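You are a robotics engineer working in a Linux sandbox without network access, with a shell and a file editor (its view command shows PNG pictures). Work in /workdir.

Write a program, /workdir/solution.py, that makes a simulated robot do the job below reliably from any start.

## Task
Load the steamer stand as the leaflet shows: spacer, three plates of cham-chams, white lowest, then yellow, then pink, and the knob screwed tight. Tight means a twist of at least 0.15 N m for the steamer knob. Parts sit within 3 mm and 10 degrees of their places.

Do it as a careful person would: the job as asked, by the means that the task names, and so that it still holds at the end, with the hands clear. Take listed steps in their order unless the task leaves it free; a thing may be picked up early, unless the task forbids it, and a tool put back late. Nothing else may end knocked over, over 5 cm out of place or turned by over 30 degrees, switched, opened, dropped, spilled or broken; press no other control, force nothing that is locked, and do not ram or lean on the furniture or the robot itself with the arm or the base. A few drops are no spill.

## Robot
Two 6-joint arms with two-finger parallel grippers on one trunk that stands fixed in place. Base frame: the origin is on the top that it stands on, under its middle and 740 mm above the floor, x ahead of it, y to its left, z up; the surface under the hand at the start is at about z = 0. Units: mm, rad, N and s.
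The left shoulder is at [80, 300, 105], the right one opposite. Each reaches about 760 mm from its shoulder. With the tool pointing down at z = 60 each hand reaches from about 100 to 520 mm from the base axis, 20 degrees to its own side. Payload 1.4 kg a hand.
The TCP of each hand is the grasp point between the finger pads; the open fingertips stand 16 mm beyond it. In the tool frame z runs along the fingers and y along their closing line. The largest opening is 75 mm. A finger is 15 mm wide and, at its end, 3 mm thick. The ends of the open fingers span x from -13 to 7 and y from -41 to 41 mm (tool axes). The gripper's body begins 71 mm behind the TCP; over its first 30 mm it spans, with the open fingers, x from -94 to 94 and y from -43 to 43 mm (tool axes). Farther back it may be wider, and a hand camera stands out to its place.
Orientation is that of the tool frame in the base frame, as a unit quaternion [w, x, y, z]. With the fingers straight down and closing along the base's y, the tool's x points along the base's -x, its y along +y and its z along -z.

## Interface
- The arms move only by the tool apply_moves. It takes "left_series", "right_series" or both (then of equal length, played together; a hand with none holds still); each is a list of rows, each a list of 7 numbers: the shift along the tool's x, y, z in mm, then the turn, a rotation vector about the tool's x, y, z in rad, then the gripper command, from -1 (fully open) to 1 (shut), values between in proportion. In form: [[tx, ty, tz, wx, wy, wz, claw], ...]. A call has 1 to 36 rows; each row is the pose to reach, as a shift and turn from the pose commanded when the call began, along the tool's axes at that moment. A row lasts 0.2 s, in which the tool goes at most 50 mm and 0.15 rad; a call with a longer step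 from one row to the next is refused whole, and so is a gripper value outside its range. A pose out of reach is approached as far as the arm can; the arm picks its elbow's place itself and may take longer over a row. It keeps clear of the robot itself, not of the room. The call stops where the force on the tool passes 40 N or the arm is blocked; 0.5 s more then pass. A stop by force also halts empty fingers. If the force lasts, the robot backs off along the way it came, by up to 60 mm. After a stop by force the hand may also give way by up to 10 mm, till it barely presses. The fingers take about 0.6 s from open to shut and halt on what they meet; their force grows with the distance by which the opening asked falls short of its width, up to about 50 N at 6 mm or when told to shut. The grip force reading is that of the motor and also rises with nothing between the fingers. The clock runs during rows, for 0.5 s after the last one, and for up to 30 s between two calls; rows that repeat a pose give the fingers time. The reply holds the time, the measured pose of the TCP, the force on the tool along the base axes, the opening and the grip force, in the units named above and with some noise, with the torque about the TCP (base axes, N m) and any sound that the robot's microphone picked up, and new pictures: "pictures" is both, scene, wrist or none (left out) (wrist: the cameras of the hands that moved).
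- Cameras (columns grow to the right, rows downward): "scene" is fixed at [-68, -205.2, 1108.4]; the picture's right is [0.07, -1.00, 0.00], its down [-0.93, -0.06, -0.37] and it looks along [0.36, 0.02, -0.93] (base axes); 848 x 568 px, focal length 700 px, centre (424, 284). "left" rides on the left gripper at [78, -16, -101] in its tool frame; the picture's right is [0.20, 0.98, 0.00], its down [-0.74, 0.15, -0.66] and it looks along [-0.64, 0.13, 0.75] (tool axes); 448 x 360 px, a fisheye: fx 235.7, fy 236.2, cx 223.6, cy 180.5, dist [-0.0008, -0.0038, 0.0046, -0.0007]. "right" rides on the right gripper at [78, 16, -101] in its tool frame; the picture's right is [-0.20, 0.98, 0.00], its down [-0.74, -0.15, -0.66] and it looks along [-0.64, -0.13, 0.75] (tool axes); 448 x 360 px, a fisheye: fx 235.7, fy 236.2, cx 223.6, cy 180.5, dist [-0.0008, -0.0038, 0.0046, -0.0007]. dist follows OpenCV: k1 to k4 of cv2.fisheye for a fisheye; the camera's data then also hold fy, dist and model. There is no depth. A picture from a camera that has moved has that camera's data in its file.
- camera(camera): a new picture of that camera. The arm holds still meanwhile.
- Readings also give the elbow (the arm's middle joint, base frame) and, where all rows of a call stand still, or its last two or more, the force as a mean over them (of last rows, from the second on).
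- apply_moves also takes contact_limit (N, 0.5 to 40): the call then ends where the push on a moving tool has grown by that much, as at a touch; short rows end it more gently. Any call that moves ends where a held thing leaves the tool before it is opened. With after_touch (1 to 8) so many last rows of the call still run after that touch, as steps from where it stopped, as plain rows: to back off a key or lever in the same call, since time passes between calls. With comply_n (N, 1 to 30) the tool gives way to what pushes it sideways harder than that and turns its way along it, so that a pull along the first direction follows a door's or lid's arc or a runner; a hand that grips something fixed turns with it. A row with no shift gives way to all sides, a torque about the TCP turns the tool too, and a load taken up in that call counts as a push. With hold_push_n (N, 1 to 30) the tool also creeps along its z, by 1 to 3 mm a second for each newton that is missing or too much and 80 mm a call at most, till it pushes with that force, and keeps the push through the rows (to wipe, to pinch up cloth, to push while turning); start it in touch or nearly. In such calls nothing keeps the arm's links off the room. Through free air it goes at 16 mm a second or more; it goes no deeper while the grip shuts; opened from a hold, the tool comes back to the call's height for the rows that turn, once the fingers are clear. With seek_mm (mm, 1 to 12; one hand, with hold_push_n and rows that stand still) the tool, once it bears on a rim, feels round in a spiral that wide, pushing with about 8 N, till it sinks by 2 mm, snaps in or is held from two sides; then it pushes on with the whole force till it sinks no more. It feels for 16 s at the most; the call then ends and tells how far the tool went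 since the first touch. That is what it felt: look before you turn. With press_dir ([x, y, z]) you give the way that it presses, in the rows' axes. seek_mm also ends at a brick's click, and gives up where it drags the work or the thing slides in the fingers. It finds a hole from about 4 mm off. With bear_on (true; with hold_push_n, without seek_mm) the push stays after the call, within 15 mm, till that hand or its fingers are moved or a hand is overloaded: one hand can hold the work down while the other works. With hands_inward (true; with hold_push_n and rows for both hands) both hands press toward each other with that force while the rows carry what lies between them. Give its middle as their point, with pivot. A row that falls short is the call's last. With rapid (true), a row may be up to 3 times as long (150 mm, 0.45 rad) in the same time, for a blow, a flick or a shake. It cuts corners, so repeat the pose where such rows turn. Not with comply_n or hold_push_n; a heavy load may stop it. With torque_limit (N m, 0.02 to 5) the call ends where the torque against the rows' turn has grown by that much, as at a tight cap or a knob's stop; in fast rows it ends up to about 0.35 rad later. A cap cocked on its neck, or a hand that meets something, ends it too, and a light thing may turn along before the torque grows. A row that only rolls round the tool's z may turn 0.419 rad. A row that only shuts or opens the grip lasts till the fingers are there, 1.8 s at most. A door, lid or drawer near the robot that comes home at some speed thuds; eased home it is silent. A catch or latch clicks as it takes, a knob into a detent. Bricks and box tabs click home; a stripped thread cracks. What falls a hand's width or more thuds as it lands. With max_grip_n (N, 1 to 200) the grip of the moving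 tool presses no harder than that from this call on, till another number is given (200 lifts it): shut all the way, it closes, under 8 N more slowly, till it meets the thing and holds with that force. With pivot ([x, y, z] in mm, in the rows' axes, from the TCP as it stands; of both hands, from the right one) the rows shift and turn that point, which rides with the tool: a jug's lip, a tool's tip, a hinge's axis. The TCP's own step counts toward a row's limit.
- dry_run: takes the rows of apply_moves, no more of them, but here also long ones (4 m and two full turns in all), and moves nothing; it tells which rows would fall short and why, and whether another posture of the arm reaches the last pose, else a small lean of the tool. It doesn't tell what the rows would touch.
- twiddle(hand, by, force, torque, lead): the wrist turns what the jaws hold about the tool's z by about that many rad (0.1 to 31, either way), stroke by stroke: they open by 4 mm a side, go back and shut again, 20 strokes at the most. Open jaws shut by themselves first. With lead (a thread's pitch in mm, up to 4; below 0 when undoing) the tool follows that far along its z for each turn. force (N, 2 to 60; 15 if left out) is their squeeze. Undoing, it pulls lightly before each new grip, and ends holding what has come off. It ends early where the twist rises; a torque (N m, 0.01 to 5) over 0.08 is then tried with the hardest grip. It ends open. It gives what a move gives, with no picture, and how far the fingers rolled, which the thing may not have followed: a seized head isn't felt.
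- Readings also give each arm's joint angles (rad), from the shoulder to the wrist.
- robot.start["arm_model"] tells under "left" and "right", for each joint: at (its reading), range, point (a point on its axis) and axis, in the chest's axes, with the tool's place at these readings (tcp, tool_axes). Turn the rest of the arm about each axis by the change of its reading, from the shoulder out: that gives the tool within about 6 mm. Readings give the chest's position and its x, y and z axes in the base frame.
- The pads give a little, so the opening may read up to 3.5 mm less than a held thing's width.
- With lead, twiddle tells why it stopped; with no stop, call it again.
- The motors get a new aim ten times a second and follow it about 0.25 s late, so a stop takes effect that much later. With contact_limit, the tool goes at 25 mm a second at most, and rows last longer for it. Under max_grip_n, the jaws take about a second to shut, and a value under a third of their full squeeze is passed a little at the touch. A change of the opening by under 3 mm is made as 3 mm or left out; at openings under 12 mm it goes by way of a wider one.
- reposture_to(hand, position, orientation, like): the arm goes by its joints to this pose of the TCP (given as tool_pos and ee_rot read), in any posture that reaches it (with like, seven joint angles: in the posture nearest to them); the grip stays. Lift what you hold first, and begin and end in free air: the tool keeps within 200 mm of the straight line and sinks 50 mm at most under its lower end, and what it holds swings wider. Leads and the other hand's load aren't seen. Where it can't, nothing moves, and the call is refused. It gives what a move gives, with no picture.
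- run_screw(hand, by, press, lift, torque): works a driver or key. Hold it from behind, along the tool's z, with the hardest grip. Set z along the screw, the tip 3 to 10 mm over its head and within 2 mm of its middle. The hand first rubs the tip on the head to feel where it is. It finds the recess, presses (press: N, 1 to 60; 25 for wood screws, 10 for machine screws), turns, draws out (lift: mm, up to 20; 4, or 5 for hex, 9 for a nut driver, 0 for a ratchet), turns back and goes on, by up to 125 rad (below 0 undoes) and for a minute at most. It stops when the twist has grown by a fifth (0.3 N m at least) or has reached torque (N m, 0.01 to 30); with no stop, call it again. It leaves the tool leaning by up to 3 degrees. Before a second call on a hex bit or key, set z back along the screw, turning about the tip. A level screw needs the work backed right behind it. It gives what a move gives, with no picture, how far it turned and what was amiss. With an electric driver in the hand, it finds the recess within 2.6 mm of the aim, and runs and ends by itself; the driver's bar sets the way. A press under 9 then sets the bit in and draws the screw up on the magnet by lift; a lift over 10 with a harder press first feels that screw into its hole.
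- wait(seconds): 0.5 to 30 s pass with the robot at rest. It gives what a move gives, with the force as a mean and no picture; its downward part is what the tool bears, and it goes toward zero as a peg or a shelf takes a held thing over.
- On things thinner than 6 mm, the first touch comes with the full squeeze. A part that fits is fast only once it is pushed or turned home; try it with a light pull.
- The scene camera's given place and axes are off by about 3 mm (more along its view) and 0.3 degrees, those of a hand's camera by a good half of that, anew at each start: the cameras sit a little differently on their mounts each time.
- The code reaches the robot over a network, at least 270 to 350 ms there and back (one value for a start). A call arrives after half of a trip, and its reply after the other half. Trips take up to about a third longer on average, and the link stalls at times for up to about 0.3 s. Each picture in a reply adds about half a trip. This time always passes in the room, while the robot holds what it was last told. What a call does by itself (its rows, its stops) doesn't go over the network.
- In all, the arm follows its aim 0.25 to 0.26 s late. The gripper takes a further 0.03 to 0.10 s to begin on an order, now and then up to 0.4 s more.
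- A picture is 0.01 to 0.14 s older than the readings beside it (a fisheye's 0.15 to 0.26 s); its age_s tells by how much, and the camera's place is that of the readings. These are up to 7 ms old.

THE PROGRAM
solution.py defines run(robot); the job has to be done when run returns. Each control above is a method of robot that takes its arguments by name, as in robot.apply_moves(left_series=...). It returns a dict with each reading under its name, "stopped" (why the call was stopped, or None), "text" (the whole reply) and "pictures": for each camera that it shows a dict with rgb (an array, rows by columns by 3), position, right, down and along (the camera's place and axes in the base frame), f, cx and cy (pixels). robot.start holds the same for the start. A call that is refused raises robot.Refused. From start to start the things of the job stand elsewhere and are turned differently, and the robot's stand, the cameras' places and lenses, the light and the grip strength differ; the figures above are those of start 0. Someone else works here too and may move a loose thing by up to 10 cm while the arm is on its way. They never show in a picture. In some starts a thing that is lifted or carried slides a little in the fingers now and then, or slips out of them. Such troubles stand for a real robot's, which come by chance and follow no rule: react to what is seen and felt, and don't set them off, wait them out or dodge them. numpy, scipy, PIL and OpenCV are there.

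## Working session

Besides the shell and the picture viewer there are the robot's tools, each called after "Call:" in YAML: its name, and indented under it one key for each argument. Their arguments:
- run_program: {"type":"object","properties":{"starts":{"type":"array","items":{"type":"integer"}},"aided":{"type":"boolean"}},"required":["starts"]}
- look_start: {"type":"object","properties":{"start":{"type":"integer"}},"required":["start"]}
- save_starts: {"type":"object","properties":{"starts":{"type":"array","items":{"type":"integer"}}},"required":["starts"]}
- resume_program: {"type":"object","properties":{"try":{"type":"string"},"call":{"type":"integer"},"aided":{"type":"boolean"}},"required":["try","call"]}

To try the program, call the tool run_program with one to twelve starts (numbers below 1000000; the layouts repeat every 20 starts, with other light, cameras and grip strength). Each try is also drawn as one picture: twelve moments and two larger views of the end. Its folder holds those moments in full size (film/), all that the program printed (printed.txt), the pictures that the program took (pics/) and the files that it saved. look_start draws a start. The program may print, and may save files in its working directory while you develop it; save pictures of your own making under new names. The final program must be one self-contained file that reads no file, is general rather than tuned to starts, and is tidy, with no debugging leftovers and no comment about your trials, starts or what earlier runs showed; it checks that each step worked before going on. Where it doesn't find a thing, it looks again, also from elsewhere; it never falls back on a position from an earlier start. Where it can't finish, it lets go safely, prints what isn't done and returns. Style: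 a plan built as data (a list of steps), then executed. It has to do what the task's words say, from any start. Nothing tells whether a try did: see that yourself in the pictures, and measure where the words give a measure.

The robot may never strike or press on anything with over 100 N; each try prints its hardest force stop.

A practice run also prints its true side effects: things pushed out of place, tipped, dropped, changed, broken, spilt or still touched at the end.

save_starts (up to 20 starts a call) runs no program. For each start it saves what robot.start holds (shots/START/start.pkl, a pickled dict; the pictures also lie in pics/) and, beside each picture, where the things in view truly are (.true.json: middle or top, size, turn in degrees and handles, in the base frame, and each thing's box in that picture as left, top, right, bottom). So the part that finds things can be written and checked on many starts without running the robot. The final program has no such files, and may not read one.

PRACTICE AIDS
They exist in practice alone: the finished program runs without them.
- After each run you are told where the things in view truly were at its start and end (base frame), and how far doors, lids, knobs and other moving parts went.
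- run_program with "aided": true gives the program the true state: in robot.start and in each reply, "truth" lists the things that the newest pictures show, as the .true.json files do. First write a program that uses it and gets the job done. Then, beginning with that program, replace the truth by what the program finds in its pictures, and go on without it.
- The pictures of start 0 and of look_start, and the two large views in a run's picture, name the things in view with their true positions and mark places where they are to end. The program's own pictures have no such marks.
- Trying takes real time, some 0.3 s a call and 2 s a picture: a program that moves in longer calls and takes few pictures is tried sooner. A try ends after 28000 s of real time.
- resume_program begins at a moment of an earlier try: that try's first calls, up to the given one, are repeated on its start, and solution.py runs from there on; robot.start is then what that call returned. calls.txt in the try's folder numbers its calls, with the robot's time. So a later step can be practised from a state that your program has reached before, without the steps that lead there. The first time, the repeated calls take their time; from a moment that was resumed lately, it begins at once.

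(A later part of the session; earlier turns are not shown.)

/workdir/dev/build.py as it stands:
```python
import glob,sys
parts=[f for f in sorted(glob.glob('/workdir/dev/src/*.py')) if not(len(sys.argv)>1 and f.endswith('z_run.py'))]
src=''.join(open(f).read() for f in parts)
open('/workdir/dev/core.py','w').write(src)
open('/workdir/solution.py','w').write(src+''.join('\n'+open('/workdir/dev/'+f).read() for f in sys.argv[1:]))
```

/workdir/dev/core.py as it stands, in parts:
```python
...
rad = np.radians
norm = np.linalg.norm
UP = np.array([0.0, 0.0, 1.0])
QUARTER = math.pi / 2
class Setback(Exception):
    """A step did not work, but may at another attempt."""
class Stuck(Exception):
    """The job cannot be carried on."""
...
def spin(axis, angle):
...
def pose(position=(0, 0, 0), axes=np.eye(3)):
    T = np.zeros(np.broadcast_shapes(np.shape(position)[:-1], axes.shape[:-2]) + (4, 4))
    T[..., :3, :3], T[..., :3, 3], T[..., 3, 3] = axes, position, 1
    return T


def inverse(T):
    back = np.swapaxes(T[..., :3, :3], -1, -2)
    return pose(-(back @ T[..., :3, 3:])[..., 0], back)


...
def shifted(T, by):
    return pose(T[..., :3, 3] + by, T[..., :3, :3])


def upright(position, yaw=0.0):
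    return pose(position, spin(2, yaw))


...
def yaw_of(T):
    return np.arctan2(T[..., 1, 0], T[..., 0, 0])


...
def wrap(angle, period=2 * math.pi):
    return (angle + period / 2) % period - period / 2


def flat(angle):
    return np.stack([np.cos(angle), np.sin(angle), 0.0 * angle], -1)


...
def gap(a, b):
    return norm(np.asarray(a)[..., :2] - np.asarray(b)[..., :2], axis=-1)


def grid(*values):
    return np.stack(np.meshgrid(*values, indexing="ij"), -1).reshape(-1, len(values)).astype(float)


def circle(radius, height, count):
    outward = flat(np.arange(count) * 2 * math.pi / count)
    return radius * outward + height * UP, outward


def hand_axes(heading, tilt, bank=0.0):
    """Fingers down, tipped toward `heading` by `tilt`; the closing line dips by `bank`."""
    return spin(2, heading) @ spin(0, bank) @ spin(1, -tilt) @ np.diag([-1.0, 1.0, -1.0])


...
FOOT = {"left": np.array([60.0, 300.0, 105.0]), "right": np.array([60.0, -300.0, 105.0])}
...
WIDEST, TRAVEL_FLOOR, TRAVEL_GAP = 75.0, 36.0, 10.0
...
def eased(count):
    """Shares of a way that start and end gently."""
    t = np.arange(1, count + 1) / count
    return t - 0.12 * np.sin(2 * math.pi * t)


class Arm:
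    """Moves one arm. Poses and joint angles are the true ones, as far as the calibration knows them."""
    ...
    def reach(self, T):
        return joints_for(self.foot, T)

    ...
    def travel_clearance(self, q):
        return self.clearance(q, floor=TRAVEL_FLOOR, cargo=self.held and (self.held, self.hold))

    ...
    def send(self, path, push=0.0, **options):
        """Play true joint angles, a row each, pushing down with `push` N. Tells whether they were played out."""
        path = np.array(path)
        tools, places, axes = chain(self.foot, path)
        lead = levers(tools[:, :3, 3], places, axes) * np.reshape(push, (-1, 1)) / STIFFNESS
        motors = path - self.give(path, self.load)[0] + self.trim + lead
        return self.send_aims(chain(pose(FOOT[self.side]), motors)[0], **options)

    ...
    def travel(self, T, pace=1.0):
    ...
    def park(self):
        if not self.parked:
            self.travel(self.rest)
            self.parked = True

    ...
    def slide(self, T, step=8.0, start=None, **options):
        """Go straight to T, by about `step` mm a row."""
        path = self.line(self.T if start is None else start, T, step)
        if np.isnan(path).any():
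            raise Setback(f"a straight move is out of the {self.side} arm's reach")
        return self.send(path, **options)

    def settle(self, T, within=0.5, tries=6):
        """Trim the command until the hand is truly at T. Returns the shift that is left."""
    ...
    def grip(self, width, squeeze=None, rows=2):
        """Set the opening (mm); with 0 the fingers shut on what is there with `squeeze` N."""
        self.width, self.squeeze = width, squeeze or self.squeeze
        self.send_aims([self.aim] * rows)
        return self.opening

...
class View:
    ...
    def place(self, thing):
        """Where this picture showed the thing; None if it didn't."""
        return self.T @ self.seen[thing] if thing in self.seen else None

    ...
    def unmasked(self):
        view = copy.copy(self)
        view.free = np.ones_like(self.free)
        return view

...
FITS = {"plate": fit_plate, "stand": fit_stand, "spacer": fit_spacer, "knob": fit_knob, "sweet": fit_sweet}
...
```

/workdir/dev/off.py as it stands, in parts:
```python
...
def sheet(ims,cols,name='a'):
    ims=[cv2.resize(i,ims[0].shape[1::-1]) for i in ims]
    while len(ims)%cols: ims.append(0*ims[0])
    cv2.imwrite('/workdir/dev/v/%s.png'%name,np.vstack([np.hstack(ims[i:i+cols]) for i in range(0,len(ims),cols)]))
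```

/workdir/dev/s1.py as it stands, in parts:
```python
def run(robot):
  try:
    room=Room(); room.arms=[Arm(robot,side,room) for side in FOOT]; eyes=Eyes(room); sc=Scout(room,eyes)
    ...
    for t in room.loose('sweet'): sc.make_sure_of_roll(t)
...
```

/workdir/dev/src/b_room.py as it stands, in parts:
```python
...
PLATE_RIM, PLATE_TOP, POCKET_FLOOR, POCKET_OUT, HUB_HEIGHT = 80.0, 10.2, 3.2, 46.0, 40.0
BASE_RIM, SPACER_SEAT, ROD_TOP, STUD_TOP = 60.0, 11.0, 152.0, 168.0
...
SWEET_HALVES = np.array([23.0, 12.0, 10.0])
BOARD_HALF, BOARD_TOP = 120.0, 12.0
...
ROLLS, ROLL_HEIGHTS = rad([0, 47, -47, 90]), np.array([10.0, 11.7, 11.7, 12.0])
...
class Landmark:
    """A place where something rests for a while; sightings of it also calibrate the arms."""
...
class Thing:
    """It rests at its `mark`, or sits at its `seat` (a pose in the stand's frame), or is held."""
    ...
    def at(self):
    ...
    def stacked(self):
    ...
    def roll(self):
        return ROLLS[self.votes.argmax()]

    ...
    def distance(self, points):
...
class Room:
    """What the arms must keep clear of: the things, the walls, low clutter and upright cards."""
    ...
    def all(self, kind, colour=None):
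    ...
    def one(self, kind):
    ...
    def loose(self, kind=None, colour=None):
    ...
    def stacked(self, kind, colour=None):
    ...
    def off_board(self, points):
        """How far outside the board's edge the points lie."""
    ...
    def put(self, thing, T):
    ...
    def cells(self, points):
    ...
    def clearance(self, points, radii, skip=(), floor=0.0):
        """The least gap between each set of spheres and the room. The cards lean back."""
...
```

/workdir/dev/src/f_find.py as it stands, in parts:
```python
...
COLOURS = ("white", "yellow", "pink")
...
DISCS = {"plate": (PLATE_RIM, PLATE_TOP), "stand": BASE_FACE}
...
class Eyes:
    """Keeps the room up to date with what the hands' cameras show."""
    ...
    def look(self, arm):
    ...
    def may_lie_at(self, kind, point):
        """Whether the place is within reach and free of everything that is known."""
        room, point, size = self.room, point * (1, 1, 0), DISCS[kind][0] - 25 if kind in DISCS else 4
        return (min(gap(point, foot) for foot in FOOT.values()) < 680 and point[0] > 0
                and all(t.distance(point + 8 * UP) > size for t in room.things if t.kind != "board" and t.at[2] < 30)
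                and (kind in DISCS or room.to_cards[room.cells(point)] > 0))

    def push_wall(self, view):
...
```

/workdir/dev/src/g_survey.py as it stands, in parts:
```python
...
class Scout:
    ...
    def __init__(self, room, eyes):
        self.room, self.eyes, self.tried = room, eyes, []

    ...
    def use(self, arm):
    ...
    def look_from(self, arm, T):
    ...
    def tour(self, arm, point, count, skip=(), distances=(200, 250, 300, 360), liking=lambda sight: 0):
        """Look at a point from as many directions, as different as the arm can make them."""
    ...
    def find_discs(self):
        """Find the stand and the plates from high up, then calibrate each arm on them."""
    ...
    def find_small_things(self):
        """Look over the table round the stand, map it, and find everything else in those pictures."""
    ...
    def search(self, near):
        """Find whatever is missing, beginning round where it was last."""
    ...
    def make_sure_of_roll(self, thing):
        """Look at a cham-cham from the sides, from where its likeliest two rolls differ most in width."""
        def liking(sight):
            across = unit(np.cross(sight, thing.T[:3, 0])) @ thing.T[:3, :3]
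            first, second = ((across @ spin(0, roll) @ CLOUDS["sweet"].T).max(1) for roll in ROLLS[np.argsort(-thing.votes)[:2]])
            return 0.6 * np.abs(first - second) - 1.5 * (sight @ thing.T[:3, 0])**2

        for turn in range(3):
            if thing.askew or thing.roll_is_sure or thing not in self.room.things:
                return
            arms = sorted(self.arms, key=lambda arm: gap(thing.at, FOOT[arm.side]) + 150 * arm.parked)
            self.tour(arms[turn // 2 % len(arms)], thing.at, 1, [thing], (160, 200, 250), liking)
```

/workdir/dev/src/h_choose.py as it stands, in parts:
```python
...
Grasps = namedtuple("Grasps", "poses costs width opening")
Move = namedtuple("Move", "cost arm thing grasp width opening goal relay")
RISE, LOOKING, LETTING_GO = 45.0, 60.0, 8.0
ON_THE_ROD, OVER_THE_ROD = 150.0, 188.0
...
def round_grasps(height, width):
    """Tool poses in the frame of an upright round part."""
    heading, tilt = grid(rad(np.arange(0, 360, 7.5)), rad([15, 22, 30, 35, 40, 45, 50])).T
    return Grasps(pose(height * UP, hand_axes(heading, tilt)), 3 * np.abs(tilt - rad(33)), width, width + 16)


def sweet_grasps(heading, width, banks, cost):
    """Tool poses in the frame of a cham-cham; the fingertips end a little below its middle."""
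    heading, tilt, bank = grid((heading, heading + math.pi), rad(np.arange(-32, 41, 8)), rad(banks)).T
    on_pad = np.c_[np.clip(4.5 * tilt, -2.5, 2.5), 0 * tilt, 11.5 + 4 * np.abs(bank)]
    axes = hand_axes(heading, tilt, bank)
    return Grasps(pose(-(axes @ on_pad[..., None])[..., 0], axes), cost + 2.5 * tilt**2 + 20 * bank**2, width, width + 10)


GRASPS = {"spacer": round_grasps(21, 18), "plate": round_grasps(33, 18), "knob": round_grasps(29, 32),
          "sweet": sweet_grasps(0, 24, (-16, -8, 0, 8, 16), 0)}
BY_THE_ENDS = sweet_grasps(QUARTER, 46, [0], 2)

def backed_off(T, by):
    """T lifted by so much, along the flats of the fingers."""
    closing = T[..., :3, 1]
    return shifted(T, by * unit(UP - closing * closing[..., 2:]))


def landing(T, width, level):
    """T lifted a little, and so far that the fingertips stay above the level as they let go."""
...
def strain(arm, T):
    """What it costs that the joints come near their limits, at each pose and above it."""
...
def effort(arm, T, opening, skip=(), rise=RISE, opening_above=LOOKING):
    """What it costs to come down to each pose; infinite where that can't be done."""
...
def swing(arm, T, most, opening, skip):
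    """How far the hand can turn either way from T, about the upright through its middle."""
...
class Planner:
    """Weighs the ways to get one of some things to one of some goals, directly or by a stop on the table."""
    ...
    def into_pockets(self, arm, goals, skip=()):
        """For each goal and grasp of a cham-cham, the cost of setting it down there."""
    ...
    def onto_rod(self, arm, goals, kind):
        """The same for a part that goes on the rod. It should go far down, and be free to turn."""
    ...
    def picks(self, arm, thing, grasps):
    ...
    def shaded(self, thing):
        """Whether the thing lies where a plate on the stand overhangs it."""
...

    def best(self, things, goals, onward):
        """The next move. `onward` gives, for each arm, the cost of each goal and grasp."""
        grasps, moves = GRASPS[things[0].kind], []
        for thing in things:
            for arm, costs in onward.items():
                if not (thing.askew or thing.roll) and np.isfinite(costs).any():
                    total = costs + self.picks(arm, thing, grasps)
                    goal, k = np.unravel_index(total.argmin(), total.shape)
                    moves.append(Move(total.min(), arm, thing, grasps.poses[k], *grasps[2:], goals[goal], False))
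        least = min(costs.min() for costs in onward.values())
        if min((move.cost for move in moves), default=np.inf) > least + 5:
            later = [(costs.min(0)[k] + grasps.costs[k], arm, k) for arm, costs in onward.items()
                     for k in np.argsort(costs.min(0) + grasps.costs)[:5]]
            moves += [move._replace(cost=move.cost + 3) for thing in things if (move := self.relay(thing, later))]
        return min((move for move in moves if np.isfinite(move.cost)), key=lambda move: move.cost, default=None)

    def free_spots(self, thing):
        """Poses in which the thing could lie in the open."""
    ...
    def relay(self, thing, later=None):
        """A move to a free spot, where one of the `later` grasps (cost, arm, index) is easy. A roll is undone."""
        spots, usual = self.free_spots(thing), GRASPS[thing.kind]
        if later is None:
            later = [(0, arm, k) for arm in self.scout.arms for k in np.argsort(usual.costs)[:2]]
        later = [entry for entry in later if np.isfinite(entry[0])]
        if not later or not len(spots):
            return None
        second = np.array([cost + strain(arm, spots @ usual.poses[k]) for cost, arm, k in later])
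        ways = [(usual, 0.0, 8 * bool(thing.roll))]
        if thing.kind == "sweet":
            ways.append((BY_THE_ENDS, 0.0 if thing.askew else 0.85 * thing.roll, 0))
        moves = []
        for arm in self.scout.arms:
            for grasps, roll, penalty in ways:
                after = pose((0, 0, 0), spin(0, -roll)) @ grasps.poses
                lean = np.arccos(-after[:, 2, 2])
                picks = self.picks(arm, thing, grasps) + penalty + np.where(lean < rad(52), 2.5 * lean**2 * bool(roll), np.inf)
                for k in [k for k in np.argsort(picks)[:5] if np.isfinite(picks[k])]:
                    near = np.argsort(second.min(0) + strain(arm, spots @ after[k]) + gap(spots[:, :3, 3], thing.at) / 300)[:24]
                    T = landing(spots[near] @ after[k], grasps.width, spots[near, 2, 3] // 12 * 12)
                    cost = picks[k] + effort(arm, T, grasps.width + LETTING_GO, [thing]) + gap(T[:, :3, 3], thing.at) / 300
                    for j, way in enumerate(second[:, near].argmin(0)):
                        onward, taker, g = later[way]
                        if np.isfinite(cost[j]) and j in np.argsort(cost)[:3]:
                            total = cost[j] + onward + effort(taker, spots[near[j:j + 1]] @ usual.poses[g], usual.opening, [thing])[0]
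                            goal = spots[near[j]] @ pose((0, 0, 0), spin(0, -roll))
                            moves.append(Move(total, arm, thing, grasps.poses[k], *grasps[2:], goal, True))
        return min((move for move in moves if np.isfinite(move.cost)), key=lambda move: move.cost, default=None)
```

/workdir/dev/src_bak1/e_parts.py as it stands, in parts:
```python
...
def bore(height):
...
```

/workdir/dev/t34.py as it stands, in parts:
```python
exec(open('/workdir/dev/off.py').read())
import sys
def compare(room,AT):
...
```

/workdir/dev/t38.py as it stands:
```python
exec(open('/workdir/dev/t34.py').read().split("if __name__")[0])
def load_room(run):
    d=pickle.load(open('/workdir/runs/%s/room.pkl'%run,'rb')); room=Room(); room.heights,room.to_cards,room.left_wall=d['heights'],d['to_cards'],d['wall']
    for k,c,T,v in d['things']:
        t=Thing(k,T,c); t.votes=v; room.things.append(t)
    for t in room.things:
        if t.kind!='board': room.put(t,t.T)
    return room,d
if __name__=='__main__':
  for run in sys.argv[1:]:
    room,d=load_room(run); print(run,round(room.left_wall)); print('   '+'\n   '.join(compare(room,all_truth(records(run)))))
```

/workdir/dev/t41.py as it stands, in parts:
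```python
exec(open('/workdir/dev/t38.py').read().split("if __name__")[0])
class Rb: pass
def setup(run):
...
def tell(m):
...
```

```bash
cd /workdir/dev; python3 - <<'EOF'
a=open('t34.py').read(); b=open('t38.py').read()
open('off.py','a').write(a[a.index('import sys'):a.index("if __name__")]+b[b.index('def load_room'):b.index("\nif __name__")]+'\n')
s=open('t41.py').read().split('\n',1)[1]; open('t41.py','w').write("exec(open('/workdir/dev/off.py').read())\n"+s)
EOF
python3 t41.py 020_start{25,24} 019_start27
```

```text
020_start25 [359.  67.]
  spacer l 2.8 h-15 t40 b0; [-60.  63.]
  room ['lR24(234,-26) 0.7 h-73 t8 b-8', 'lR24(208,78) 1.4 h-49 t-0 b-8']
  plate l 1.4 h-37 t45 b0; [-38.  63.] :: l 0.4 h-47 t-0 b8; l 0.6 h34 t16 b8; r 3.1 h-56 t40 b-8; rR46(338,-104) 6.5 h70 t16 b0; l 1.3 h121 t-32 b0
  plate l 0.1 h38 t35 b0; [-63.  32.] :: l 0.2 h34 t16 b0; l 1.2 h-59 t32 b-8; rR24(390,-104) 4.8 h-61 t24 b0; r 0.7 h43 t24 b0; rR46(442,-234) 7.0 h81 t24 b0; r 0.8 h-56 t32 b0
  plate l 0.6 h38 t35 b0; [-63.  32.] :: l 0.4 h34 t24 b0; l 1.1 h122 t-16 b0; l 1.2 h-47 t32 b8; rR24(208,-208) 4.4 h58 t-0 b0; l 0.9 h43 t24 b0
  knob l 1.8 h23 t50 b0; [-63.  47.] 9s
020_start24 [ 383. -110.]
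  spacer r 2.8 h-15 t40 b0; [-60.  63.]
  room []
  plate r 1.4 h-30 t45 b0; [-41.  63.] :: r 0.1 h-114 t-8 b0; r 1.3 h54 t-8 b-8; rR24(234,-234) 3.7 h114 t-0 b0; r 0.6 h-28 t16 b-8; rR24(416,-468) 4.9 h-35 t-0 b8; r 1.2 h-35 t40 b0
  plate r 0.9 h-23 t50 b0; [-50.  63.] :: r 0.2 h-114 t-8 b0; r 0.2 h-27 t16 b0; r 1.8 h-35 t40 b8; rR24(442,-468) 3.7 h-96 t-8 b0; r 0.4 h54 t16 b0
  plate l 1.1 h-1 t40 b0; [-44.  41.] :: r 0.9 h-27 t24 b0; r 0.7 h66 t16 b-8; r 1.9 h-34 t8 b16; rR24(286,-234) 4.3 h59 t24 b0; r 0.8 h54 t32 b0
  knob r 0.1 h-8 t35 b0; [-63.  63.] 9s
019_start27 [423. -16.]
  spacer l 2.8 h-4 t40 b0; [-57.  63.]
  room []
  plate l 1.4 h-34 t45 b0; [-28.  63.] :: r 1.2 h48 t16 b-8; r 1.6 h-43 t40 b-8; rR24(338,-208) 4.4 h-108 t-0 b0; r 1.2 h57 t40 b0; rR24(286,-364) 5.9 h1 t-0 b8; r 2.4 h-35 t15 b16
  plate r 0.1 h-23 t35 b0; [-32.  63.] :: r 0.4 h-42 t24 b0; r 0.8 h57 t32 b0; l 1.5 h-54 t32 b0; NONE
  plate l 0.1 h-12 t35 b0; [-38.  63.] :: l 0.8 h45 t32 b0; r 1.7 h-35 t32 b8; r 1.2 h57 t32 b-8; rR24(208,-312) 4.8 h65 t-0 b8; r 1.3 h48 t32 b-8
  knob r 0.4 h-1 t40 b0; [-60.  60.] 8s
```

```bash
cd /workdir/dev; (python3 t41.py 020_start{21,22,23,26,28,30} > /tmp/a.txt &  YAW=40 python3 t41.py 019_start{29,36,20,27} > /tmp/b.txt; wait); cat /tmp/a.txt /tmp/b.txt | sed -E 's/ h-?[0-9]+ t-?[0-9]+ b-?[0-9]+//g' | paste -sd' ' | sed 's/ 0[12][09]_/\n/g; s/   / | /g'
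```

```text
020_start21 [356. 259.] | spacer NONE | room ['lR32(494,312) 0.2', 'NONE', 'lR24(364,78) 0.4'] | plate l 2.2; [-63.  63.] :: l 0.4; l 0.4; l 0.4; rR46(364,78) 7.9; l 1.7 | plate l 0.6; [-63.  63.] :: l 0.0; l 0.0; l 0.0; lR24(338,-52) 5.6; l 1.1 | plate l 0.1; [-63.  63.] :: l 0.2; l 0.2; l 0.4; l 0.8 | knob l 0.1; [-63.  63.] 8s
start22 [344.  69.] | spacer l 2.8; [-63.  63.] | room [] | plate l 1.4; [-63.  35.] :: l 0.4; l 1.0; l 1.2; rR46(442,-130) 8.3; r 1.2 | plate l 0.6; [-63.  32.] :: l 0.2; l 0.4; r 1.3; rR24(338,-104) 4.4; l 0.7 | plate l 0.1; [-63.  32.] :: r 1.3; r 1.1; rR24(208,-208) 3.8; l 0.9; lR24(338,-104) 4.5; l 0.6 | knob l 3.3; [-63.  41.] 10s
start23 [406.  88.] | spacer l 2.8; [-63.  63.] | room [] | plate l 1.4; [-63.  38.] :: l 0.4; l 1.2; rR24(442,-130) 4.9; r 1.2; rR24(208,-182) 4.8; l 1.5 | plate l 0.1; [-63.  35.] :: l 0.2; l 0.6; r 1.3; rR46(286,-26) 6.8; l 1.1 | plate l 0.1; [-63.  35.] :: l 0.9; l 1.2; r 2.1; rR24(390,-130) 4.2; l 1.1 | knob l 0.1; [-60.  63.] 8s
start26 [331.  66.] | spacer l 2.8; [-60.  63.] | room ['NONE', 'lR46(130,-52) 3.0'] | plate l 1.4; [-63.  28.] :: l 0.4; r 1.4; r 0.9; r 1.6 | plate r 0.5; [-63.  28.] :: r 0.3; r 0.6; l 1.2; l 3.2 | plate l 0.1; [-63.  63.] :: l 0.5; l 0.7; l 0.8; rR46(442,-182) 6.7; r 0.6 | knob NONE 8s
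start28 [359.  74.] | spacer l 2.8; [-63.  60.] | room [] | plate l 1.4; [-63.  35.] :: l 1.6; r 1.7; rR24(156,-182) 3.9; l 1.1; lR46(338,-104) 5.8; l 0.4 | plate l 0.1; [-63.  35.] :: l 0.2; l 0.5; r 0.9; rR24(338,-104) 4.7; l 0.7 | plate l 0.1; [-63.  35.] :: l 0.8; r 1.3; r 1.2; rR46(208,0) 5.9; l 0.9 | knob l 0.1; [-63.  63.] 10s
start30 [401. 303.] | spacer l 2.8; [-63.  63.] | room ['lR24(468,442) 0.5'] | plate l 1.4; [-63.  63.] :: l 0.3; l 0.4; l 0.4; lR24(468,442) 4.3; l 1.2 | plate l 0.1; [-63.  63.] :: l 0.2; l 0.2; l 0.4; l 3.5 | plate l 0.1; [-63.  63.] :: l 0.3; l 0.4; l 2.0; lR24(442,78) 5.0; l 1.6 | knob l 0.1; [-63.  63.] 7s
start29 [354. 198.] | spacer l 2.8; [-60.  63.] | room ['NONE', 'NONE', 'lR24(338,26) 0.3'] | plate l 1.4; [-63.  63.] :: l 0.4; l 0.4; l 1.7; lR24(208,0) 4.3; l 1.2 | plate l 0.1; [-35.  63.] :: l 0.2; l 0.2; l 0.3; lR24(416,26) 3.5; l 0.2 | plate l 0.1; [-63.  63.] :: l 0.4; l 1.6; rR24(312,-130) 4.2; l 0.9; NONE | knob NONE 8s
start36 [383. 379.] | spacer NONE | room ['lR24(442,182) 0.4', 'lR24(260,286) 0.6', 'NONE'] | plate l 2.2; [-63.  47.] :: l 0.4; l 0.4; l 1.6; lR24(390,52) 4.7; l 1.2 | plate l 0.6; [-63.  32.] :: l 0.0; l 0.0; l 0.5; lR24(442,104) 5.7; l 1.1 | plate l 0.1; [-32.  63.] :: l 0.2; l 0.2; l 0.4; lR24(416,52) 4.5; l 0.4 | knob l 0.1; [-63.  63.] 8s
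start20 [ 359. -125.] | spacer r 2.8; [-63.  63.] | room [] | plate r 1.4; [-60.  63.] :: r 0.0; r 0.4; r 0.5; rR24(442,-442) 4.7; r 1.2 | plate r 0.1; [-38.  63.] :: r 0.2; r 0.2; r 0.4; rR46(208,-260) 5.5; r 0.4 | plate r 0.4; [-63.  41.] :: r 0.2; r 1.1; rR24(364,-442) 4.3; r 1.1; rR46(442,-390) 7.7; r 1.3 | knob l 1.4; [-54.  57.] 8s
start27 [423. -16.] | spacer l 2.8; [-60.  63.] | room [] | plate l 1.4; [-63.  57.] :: r 1.4; r 1.6; rR24(338,-208) 4.7; r 1.6; rR24(156,-182) 5.8; l 2.1 | plate l 0.1; [-41.  60.] :: r 0.8; l 1.5; r 2.1; rR24(208,-208) 5.2; l 2.2 | plate l 0.1; [-41.  60.] :: l 0.4; r 0.9; r 1.2; r 3.2 | knob r 0.4; [-63.  57.] 8s
```

```bash
cd /workdir/dev; sed -i 's/rad(\[15, 22, 30, 35, 40, 45, 50\])/rad([-45, -35, -25, -12, 0, 12, 22, 30, 35, 40, 45, 50])/' src/h_choose.py; python3 build.py dbg.py s1.py; cat > t42.py <<'EOF'
exec(open('/workdir/dev/t41.py').read().split('for run in sys')[0])
for run in sys.argv[1:]:
    room,pl,sc=setup(run)
    for t in room.loose():
        res={}
        for a in sc.arms:
            for G in [GRASPS[t.kind]]+[BY_THE_ENDS]*(t.kind=='sweet'):
                c=pl.picks(a,t,G); k=c.argmin(); res[a.side[0]+str(G.width)]=(c[k],Move(c[k],a,t,G.poses[k],0,0,t.T,False))
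        m=min(res.values(),key=lambda x:x[0])[1]
        if m.cost>3.5: print(run[4:],t,t.at.round(),'yaw%.0f'%np.degrees(yaw_of(t.T)),'r',[int(gap(t.at,f)) for f in FOOT.values()],tell(m),m.width,tell(pl.relay(t)))
EOF
python3 t42.py 020_start{21,22,23,24,25,26,28,30} 019_start{29,36,20,27}
```

```text
start26 knob [ 399. -460.    0.] yaw0 r [831, 374] l inf h66 t-45 b0 0 NONE
start29 pink cham-cham [ 488. -159.   13.] yaw-72 r [627, 450] l inf h-25 t-31 b-16 0 NONE
```

```bash
cd /workdir/dev; cat > t43.py <<'EOF'
exec(open('/workdir/dev/off.py').read())
ims=[]
for run in sys.argv[1:]:
    room,d=load_room(run); im=np.zeros(room.heights.shape+(3,),'uint8'); im[...,2]=room.heights*5; im[...,0]=(room.to_cards<0)*200; im[...,1]=(room.off_board(Room.SPOTS)<0)*90+(Room.SPOTS[...,1]>room.left_wall)*60
    for t in room.things:
        if t.kind!='board': im[t.distance(Room.SPOTS+(t.at[2]+5)*UP)<0]={'sweet':(255,255,255),'knob':(0,255,255),'spacer':(255,255,0)}.get(t.kind,(150,150,150))
    im=cv2.resize(im[20:215,30:440][::-1,::-1],None,fx=1.3,fy=1.3); cv2.putText(im,run,(3,14),0,.45,(0,255,255),1); ims.append(im)
sheet(ims,3)
EOF
python3 t43.py 020_start{21,22,23,24,25,26,28,30} 019_start{29,36,20,27}
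```

```text
(no output)
```

View /workdir/dev/v/a.png

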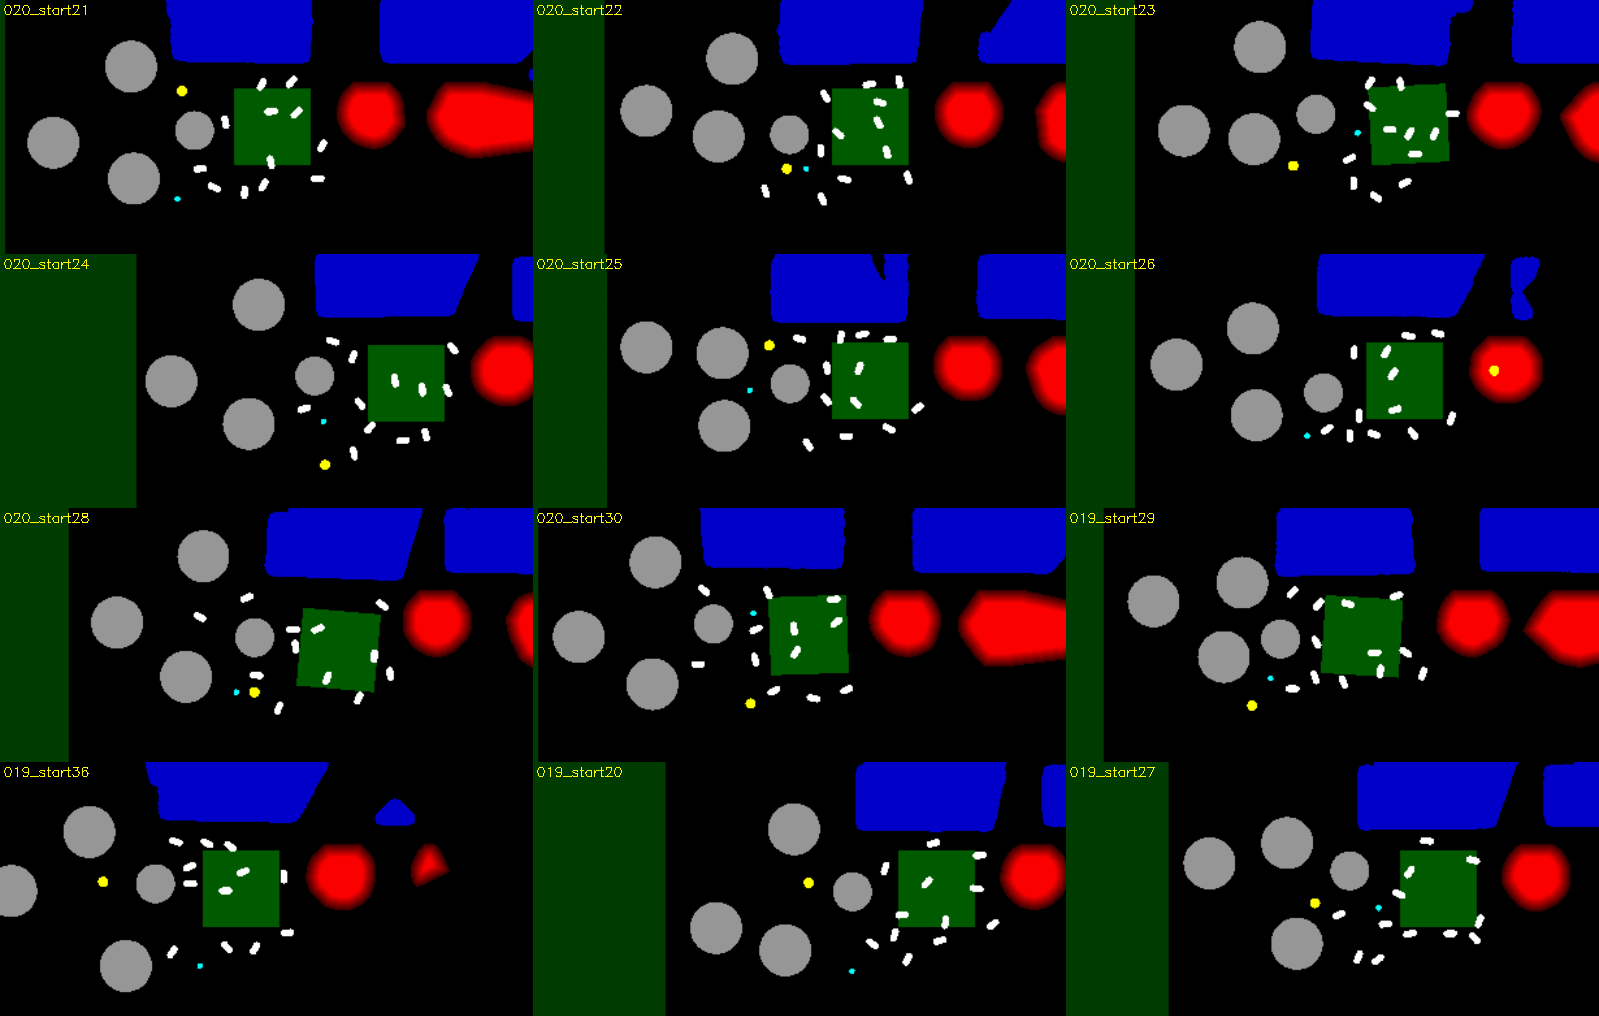

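```bash
cd /workdir/dev; python3 - <<'EOF'
p='src/f_find.py'; s=open(p).read()
s=s.replace('''                and (kind in DISCS or room.to_cards[room.cells(point)] > 0))''','''                and (kind in DISCS or room.to_cards[room.cells(point)] > 0)
                and (kind != "knob" or room.heights[room.cells(point)] < 20))''')
open(p,'w').write(s)
p='src/h_choose.py'; s=open(p).read()
old=s[s.index('def sweet_grasps'):s.index('def backed_off')]
new='''def sweet_grasps(by_the_ends, depth, cost):
    """Tool poses in the frame of a cham-cham; the fingertips reach `depth` past its middle."""
    heading, tilt, bank = grid(np.array([0, math.pi]) + QUARTER * by_the_ends, rad(np.arange(-32, 41, 8)),
                               rad([0] if by_the_ends else [-16, -8, 0, 8, 16])).T
    on_pad = np.c_[np.clip(2 * tilt, -1, 1) * (7 - depth), 0 * tilt, 16 - depth * (1 - np.abs(bank))]
    axes, width = hand_axes(heading, tilt, bank), 2 * SWEET_HALVES[1 - by_the_ends]
    return Grasps(pose(-(axes @ on_pad[..., None])[..., 0], axes), cost + 2.5 * tilt**2 + 20 * bank**2, width, width + 10)


GRASPS = {"spacer": round_grasps(21, 18), "plate": round_grasps(33, 18), "knob": round_grasps(29, 32),
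          "sweet": sweet_grasps(False, 4.5, 0)}
BY_THE_ENDS, SHALLOW = sweet_grasps(True, 4.5, 2), [sweet_grasps(False, 1.5, 12), sweet_grasps(True, 1.5, 14)]


'''
s=s.replace(old,new)
s=s.replace('''            ways.append((BY_THE_ENDS, 0.0 if thing.askew else 0.85 * thing.roll, 0))''','''            ways += [(BY_THE_ENDS, 0.85 * thing.roll, 0)] + [(grasps, 0.0, 0) for grasps in SHALLOW]''')
s=s.replace('''            for grasps, roll, penalty in ways:
''','''            for grasps, roll, penalty in ways:
                if any(move.cost < grasps.costs.min() + penalty for move in moves):
                    continue
''')
s=s.replace('''        for arm in self.scout.arms:
            for grasps, roll, penalty in ways:
''','''        for grasps, roll, penalty in ways:
            for arm in self.scout.arms:
''')
open(p,'w').write(s)
p='src/b_room.py'; s=open(p).read()
s=s.replace("return ROLLS[self.votes.argmax()]","return 0.0 if self.askew else ROLLS[self.votes.argmax()]"); open(p,'w').write(s)
EOF
cat > src/i_job.py <<'EOF'


# ---------------------------------------------------------------- handling things

SQUEEZE = {"sweet": 3.5, "spacer": 30, "plate": 200, "knob": 30}
IN_HAND = {"sweet": loose(2, 2, 0.15, 0.2), "spacer": loose(1, 2, 0.04), "plate": loose(4, 4, 0.1), "knob": loose(1, 2, 0.04)}
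POCKETS = upright(POCKET_OUT * flat(QUARTER * np.arange(4)) + (POCKET_FLOOR + SWEET_HALVES[2]) * UP, QUARTER * np.arange(4))
PECKS = np.vstack([np.zeros(3), circle(1.8, 0, 6)[0], circle(3.6, 0, 10)[0]])
THREAD_START, SCREW_PUSH, SCREW_TORQUE = 161.0, 15.0, 0.25


class Hands(Scout):
    """Picks things up and sets them down."""

    def __init__(self, room, eyes):
        super().__init__(room, eyes)
        self.planner = Planner(room, self)

    def glide(self, arm, T, step=8.0):
        if not arm.slide(T, step):
            raise Setback(f"the {arm.side} hand was held up")

    def come_down(self, arm, T):
        self.glide(arm, backed_off(T, 7))
        arm.settle(backed_off(T, 7), 0.8, 3)
        arm.slide(T, 3, backed_off(T, 7))
        return arm.settle(T, 0.8, 1)

    def take(self, move):
        """Look at the thing once more from just above, grip it and lift it."""
        arm, thing = move.arm, move.thing
        planned, roll = thing.T, thing.roll
        self.use(arm)
        arm.width = LOOKING
        if thing not in self.look_from(arm, backed_off(planned @ move.grasp, RISE)).seen:
            self.find_again(arm, thing)
            arm.travel(backed_off(planned @ move.grasp, RISE))
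        turn = wrap(yaw_of(thing.T) - yaw_of(planned), math.pi if thing.kind == "sweet" else QUARTER)
        turn *= thing.kind in ("sweet", "plate")
        if gap(thing.at, planned[:3, 3]) > 6 or abs(turn) > rad(15) or thing.roll != roll:
            raise Setback(f"the {thing} lies otherwise than thought")
        T = upright(thing.at, yaw_of(planned) + turn) @ move.grasp
        arm.grip(move.opening)
        if norm(self.come_down(arm, T)) > 4:
            raise Setback(f"the hand cannot get down to the {thing}")
        opening = arm.grip(0, SQUEEZE[thing.kind], 8)
        if not move.width - 7 < opening < move.width + 4:
            self.let_go(arm, move.opening)
            raise Setback(f"the grip on the {thing} failed")
        arm.held, arm.hold = thing, inverse(arm.T) @ thing.T
        arm.hold[1, 3] = 0.0
        thing.mark = thing.seat = None
        self.glide(arm, backed_off(T, RISE))

    def find_again(self, arm, thing):
        """Make sure of a thing that the last picture should have shown."""
        for _ in range(2):
            if thing in self.room.things and any(thing in view.seen for view in self.tour(arm, thing.at, 1, [thing])):
                return
        if thing in self.room.things:
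            self.room.things.remove(thing)
        self.last_seen = thing.at
        raise Setback(f"the {thing} is not where it was")

    def inspect(self, arm):
        """Measure how the held thing sits in the fingers."""
        view, thing = self.eyes.look(arm), arm.held
        if arm.opening < GRASPS[thing.kind].width - 8:
            raise Setback(f"the {thing} is no longer in the hand")
        if fit := FITS[thing.kind](view.unmasked() if thing.kind != "plate" else view, view.tool @ arm.hold, IN_HAND[thing.kind]):
            arm.hold = inverse(view.tool) @ fit.T
        return view

    def let_go(self, arm, opening):
        arm.grip(opening, 200, 3)
        arm.held = None
        arm.slide(backed_off(arm.T, 20), 6)

    def set_down(self, move, goal_in):
        """Lower the held thing to the pose that goal_in(view) gives, let go of it and look at it."""
        arm, thing = move.arm, move.thing
        arm.travel(backed_off(move.goal @ move.grasp, RISE + 2))
        goal, level = goal_in(self.inspect(arm))
        T = goal @ inverse(arm.hold)
        if thing.kind == "sweet":
            got = goal @ move.grasp @ arm.hold
            T = upright(goal[:3, 3], wrap(yaw_of(goal) - yaw_of(got), math.pi)) @ shifted(goal @ move.grasp, -got[:3, 3])
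            T = shifted(T, max(15 * abs(got[2, 0]), 6 * thing.askew) * UP)
        T = landing(T, move.width, level)
        self.come_down(arm, T)
        self.let_go(arm, move.width + LETTING_GO)
        return T

    def put_aside(self, move):
        arm, thing, spot = move.arm, move.thing, move.goal[:3, 3]
        T = self.set_down(move, lambda view: (move.goal, BOARD_TOP * (self.room.off_board(spot) < 0)))
        thing.votes = np.zeros(len(ROLLS))
        self.room.put(thing, upright(spot, yaw_of(move.goal)))
        arm.width = LOOKING
        self.glide(arm, backed_off(T, RISE))
        self.eyes.look(arm)

    def shift(self, thing):
        """Move a thing to an open spot."""
        if not (move := self.planner.relay(thing)):
            raise Setback(f"no way to take hold of the {thing}")
        self.take(move)
        self.put_aside(move)

    def choose(self, candidates, goals, onward):
        """A move that takes one of candidates() straight to a goal; stops on the way are made first."""
        for _ in range(8):
            things, costs = candidates(), {arm: onward(arm) for arm in self.arms}
            if not (move := self.planner.best(things, goals, costs)):
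                others = [t for t in self.room.loose() if t not in things]
                self.shift(min(others or things, key=lambda other: min(gap(other.at, t.at) for t in things)))
            elif move.thing.kind == "sweet" and move.thing.mark and not move.thing.askew and self.make_sure_of_roll(move.thing):
                self.search(move.thing.at)
            elif move.relay:
                self.take(move)
                self.put_aside(move)
            else:
                return move
        raise Setback("no move was found")

    def recover(self):
        """Bring the hands into the clear, put down what they hold and find what is lost."""
        for arm in self.room.arms:
            thing = arm.held
            if thing and arm.grip(0, rows=3) < GRASPS[thing.kind].width - 8:
                self.room.things.remove(thing)
                self.last_seen, arm.held = arm.T[:3, 3], None
            if not arm.held:
                arm.grip(max(arm.opening, 34), 200)
            for _ in range(12):
                if arm.travel_clearance(arm.q)[0] > 4 or not arm.slide(backed_off(arm.T, 15)):
                    break
            if arm.held:
                self.put_aside(self.planner.rid(arm))
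        self.search(self.last_seen)


class Job(Hands):
    """The steps of the leaflet. Each goes on from where an earlier attempt left off."""

    def survey(self):
        for arm in self.room.arms:
            if arm.T[2, 3] < 200:
                arm.slide(pose([*arm.T[:2, 3], 215], hand_axes(0, rad(30))), 15)
        self.find_discs()
        self.find_small_things()

    @property
    def stand(self):
        return self.room.one("stand")

    def sight_stack(self, arm):
        """Measure the stand, or the plate on top of it, with this arm's camera."""
        target = self.room.top or self.stand
        stack = [thing for thing in self.room.things if thing.stacked] + [self.stand]
        for count in (2, 3):
            views = self.tour(arm, target.at + 20 * UP, count, stack, (190, 230, 280))
            if target not in self.room.things:
                break
            if sum(target in view.seen for view in views) >= count - 1:
                return
        raise Setback(f"the {target} is not where it was")

    def make_room(self):
        """Move away what the plates on the stand would cover or cut off."""
        for thing in self.room.loose():
            if thing.kind != "plate" and thing in self.room.things and self.planner.cut_off(thing):
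                self.shift(thing)

    def bring_to_rod(self, kind):
        """Take a part and enter the stud in its bore. Returns the arm, and the tool's pose for a height and turn."""
        planner = self.planner

        def candidates():
            return [thing for thing in self.room.loose(kind) if planner.shaded(thing)] or self.room.loose(kind)

        goals = self.stand.T @ upright(ON_THE_ROD * UP, QUARTER * np.arange(4))
        move = self.choose(candidates, goals, lambda arm: planner.onto_rod(arm, goals, kind))
        arm = move.arm
        if kind == "plate":
            self.sight_stack(arm)
        self.take(move)
        if kind != "plate":
            self.sight_stack(arm)
        yaw = yaw_of(move.goal) + wrap(yaw_of(self.stand.T) - yaw_of(move.goal), QUARTER)
        arm.travel(upright([*self.stand.at[:2], OVER_THE_ROD], yaw) @ move.grasp)
        self.inspect(arm)
        if kind != "plate":
            yaw = yaw_of(arm.T @ arm.hold)
        for peck in PECKS:
            def at(height, turn=0.0, place=self.stand.at + peck):
                return upright([*place[:2], height], yaw + turn) @ inverse(arm.hold)

            self.glide(arm, at(STUD_TOP + 3), 4)
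            arm.settle(at(STUD_TOP + 3), 0.4)
            arm.slide(at(STUD_TOP - 11), 2, at(STUD_TOP + 3))
            if self.height(arm) < STUD_TOP - 3:
                return arm, at
        raise Setback(f"the {kind} does not go on the rod")

    @staticmethod
    def height(arm):
        return (arm.T @ arm.hold)[2, 3]

    def thread(self, kind, count):
        """Slide a spacer or plate down the square rod, turning it until its bore fits."""
        room = self.room
        while len(room.stacked(kind)) < count:
            arm, at = self.bring_to_rod(kind)
            thing, last = arm.held, at(STUD_TOP - 11)
            low, high = swing(arm, at(ROD_TOP), rad(52), arm.opening, [thing])
            sweep = [np.arange(0, end, np.copysign(0.14, end))[1:] for end in sorted((low, high), key=abs) if end]
            for turn in [0, *(rad([6, -6, 12, -12]) if kind == "plate" else []), *np.concatenate([[], *sweep])]:
                arm.slide(at(ROD_TOP - 12, turn), 3, last)
                last = at(ROD_TOP - 12, turn)
                if self.height(arm) < ROD_TOP - 4:
                    break
            else:
                raise Setback(f"the {kind} does not slide down the rod")
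            heights = np.arange(ROD_TOP - 12, room.next_seat, -2.0)
            free = arm.clearance(arm.reach(np.array([at(z, turn) for z in heights])), arm.opening + LETTING_GO,
                                 room.stacked("plate"))
            lowest = heights[max(np.argmax(np.r_[free < 1, True]) - 1, 0)]
            arm.slide(at(lowest, turn), 6, last)
            if self.height(arm) > lowest + 6:
                raise Setback(f"the {kind} sticks on the rod")
            self.stand.mark = Landmark(upright(self.stand.at, yaw_of(arm.T @ arm.hold)))
            self.stand.T, thing.seat = self.stand.mark.T, pose(room.next_seat * UP)
            thing.T = self.stand.T @ thing.seat
            self.let_go(arm, arm.opening + LETTING_GO + 4)
            self.glide(arm, at(OVER_THE_ROD - 20, turn))
            arm.width = LOOKING
            self.sight_stack(arm)

    def pocket_of(self, thing):
        """The pocket of the top plate in which a cham-cham sits well, else None."""
        seat = inverse(self.room.top.seat) @ thing.seat
        k = gap(POCKETS[:, :3, 3], seat[:3, 3]).argmin()
        well = gap(POCKETS[k, :3, 3], seat[:3, 3]) < 2.4 and abs(wrap(yaw_of(seat) - k * QUARTER, math.pi)) < rad(7)
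        return k if well else None

    def fill(self, colour):
        """Lay the four cham-chams of a colour in the top plate's pockets."""
        room, top = self.room, self.room.top
        for _ in range(12):
            amiss = [thing for thing in room.stacked("sweet", colour) if self.pocket_of(thing) is None]
            things = amiss[:1] or room.loose("sweet", colour)
            if not things:
                return
            others = [thing for thing in room.stacked("sweet", colour) if thing not in things]
            empty = np.array([P for P in POCKETS if all(gap((top.T @ P)[:3, 3], other.at) > 20 for other in others)])
            pockets = np.concatenate([empty, empty @ upright((0, 0, 0), math.pi)])
            move = self.choose(lambda: amiss[:1] or room.loose("sweet", colour), top.T @ pockets,
                               lambda arm: self.planner.into_pockets(arm, top.T @ pockets, things))
            pocket = inverse(top.T) @ move.goal
            self.take(move)

            def goal_in(view):
                plate = top.T if view.place(top) is None else view.place(top)
                goal = upright(plate[:3, 3], yaw_of(top.T) + wrap(yaw_of(plate) - yaw_of(top.T), QUARTER)) @ pocket
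                return goal, plate[2, 3] + PLATE_TOP

            T = self.set_down(move, goal_in)
            move.thing.seat = top.seat @ pocket
            move.thing.T = self.stand.T @ move.thing.seat
            move.arm.width = LOOKING
            self.glide(move.arm, backed_off(T, RISE))
            self.eyes.look(move.arm)
        raise Setback(f"the {colour} cham-chams will not sit in their pockets")

    def screw(self):
        """Set the knob on the stud and turn it, stroke by stroke, until it twice stops hard."""
        knob = self.room.one("knob")
        if not knob.stacked:
            arm, at = self.bring_to_rod("knob")
            knob, self.screwing = arm.held, (arm, at(THREAD_START - 3))
            knob.seat = pose(THREAD_START * UP)
            arm.grip(46, 200, 3)
            arm.held = None
        arm, T = self.screwing
        low, high = swing(arm, T, rad(55), 46, [knob])
        stops = 0

        def arc(start, end):
            turns = start + (end - start) * eased(2 + int(abs(end - start) / 0.09))
            return arm.reach(pose(T[:3, 3], spin(2, turns) @ T[:3, :3]))

        for stroke in range(60):
            arm.send(arc(wrap(yaw_of(arm.T) - yaw_of(T)), high))
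            arm.settle(pose(T[:3, 3], spin(2, high) @ T[:3, :3]), 0.8, 2)
            if arm.grip(0, 50, 4) < 26:
                raise Setback("the knob is not on the stud")
            way = arc(high, low)
            way = np.vstack([[way[0]] * 4, way, [way[-1]] * 3])
            push = SCREW_PUSH * np.minimum(np.minimum(np.arange(1, len(way) + 1) / 4, np.arange(len(way))[::-1] / 3), 1)
            stops = 0 if arm.send(way, push, torque_limit=SCREW_TORQUE) else stops + 1
            turned = high - wrap(yaw_of(arm.T) - yaw_of(T))
            arm.grip(46, 200, 3)
            self.eyes.look(arm)
            T = shifted(T, -UP * turned / (2 * math.pi) * (T[2, 3] > 182))
            if stops == 2:
                self.glide(arm, shifted(arm.T, 35 * UP))
                return
        raise Stuck("the knob does not get tight")

    def clear_hands(self):
        for arm in self.room.arms:
            arm.width = WIDEST
            arm.park()
EOF
cat > src/z_run.py <<'EOF'


# ---------------------------------------------------------------- the plan

Step = namedtuple("Step", "what action arguments")
ATTEMPTS = 10

PLAN = [Step("find the parts", Job.survey, ()),
        Step("put the spacer on the stand", Job.thread, ("spacer", 1)),
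        Step("clear the space round the stand", Job.make_room, ())]
for level, colour in enumerate(COLOURS, 1):
    PLAN += [Step(f"put plate {level} on the stand", Job.thread, ("plate", level)),
             Step(f"lay the {colour} cham-chams in it", Job.fill, (colour,))]
PLAN += [Step("screw the knob tight", Job.screw, ()),
         Step("take the hands away", Job.clear_hands, ())]


def perform(job, step):
    for attempt in range(ATTEMPTS):
        try:
            if attempt:
                job.recover()
            return step.action(job, *step.arguments)
        except Setback as setback:
            print(f"{step.what}: {setback}")
    raise Stuck("too many setbacks")


def run(robot):
    room = Room()
    room.arms = [Arm(robot, side, room) for side in FOOT]
    job = Job(room, Eyes(room))
    for done, step in enumerate(PLAN):
        try:
            perform(job, step)
        except Stuck as stuck:
            print(f"Giving up ({stuck}). Not done:", "; ".join(step.what for step in PLAN[done:]))
            return
    print("Done.")
EOF
python3 - <<'EOF'
p='/workdir/dev/src/h_choose.py'; s=open(p).read()
s=s.replace('''    def best(self''','''    def cut_off(self, thing):
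        """Whether the thing would be hard to take once the plates are on the stand."""
        self.room.things.append(Thing("stack", self.room.one("stand").T))
        least = min(self.picks(arm, thing, GRASPS[thing.kind]).min() for arm in self.scout.arms)
        self.room.things.pop()
        return self.shaded(thing) or least > 3 + min(self.picks(arm, thing, GRASPS[thing.kind]).min() for arm in self.scout.arms)

    def best(self''')
s+='''
    def rid(self, arm):
        """A move that puts down what the arm holds."""
        thing, grasp, spots = arm.held, inverse(arm.hold), self.free_spots(arm.held)
        spots = spots[np.argsort(strain(arm, spots @ grasp) + gap(spots[:, :3, 3], arm.T[:3, 3]) / 300)[:200]]
        T = landing(spots @ grasp, arm.opening, spots[:, 2, 3] // BOARD_TOP * BOARD_TOP)
        cost = effort(arm, T, arm.opening + LETTING_GO) + np.arange(len(T)) / 200
        if not np.isfinite(cost).any():
            raise Stuck(f"there is nowhere to put the {thing} down")
        return Move(cost.min(), arm, thing, grasp, arm.opening, None, spots[cost.argmin()], True)
'''
open(p,'w').write(s)
p='/workdir/dev/src/g_survey.py'; s=open(p).read()
s=s.replace('''        for turn in range(3):
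            if thing.askew or thing.roll_is_sure or thing not in self.room.things:
                return
''','''        roll = thing.roll
        for turn in range(3):
            if thing.askew or thing.roll_is_sure or thing not in self.room.things:
                break
''')
s=s.rstrip('\n')+'''
        return thing.roll != roll or thing.askew or thing not in self.room.things
'''
s=s.replace('self.room, self.eyes, self.tried = room, eyes, []','self.room, self.eyes, self.tried, self.last_seen = room, eyes, [], np.zeros(3)')
open(p,'w').write(s)
EOF
cat build.py
```

```text
import glob,sys
parts=[f for f in sorted(glob.glob('/workdir/dev/src/*.py')) if not(len(sys.argv)>1 and f.endswith('z_run.py'))]
src=''.join(open(f).read() for f in parts)
open('/workdir/dev/core.py','w').write(src)
open('/workdir/solution.py','w').write(src+''.join('\n'+open('/workdir/dev/'+f).read() for f in sys.argv[1:]))
```

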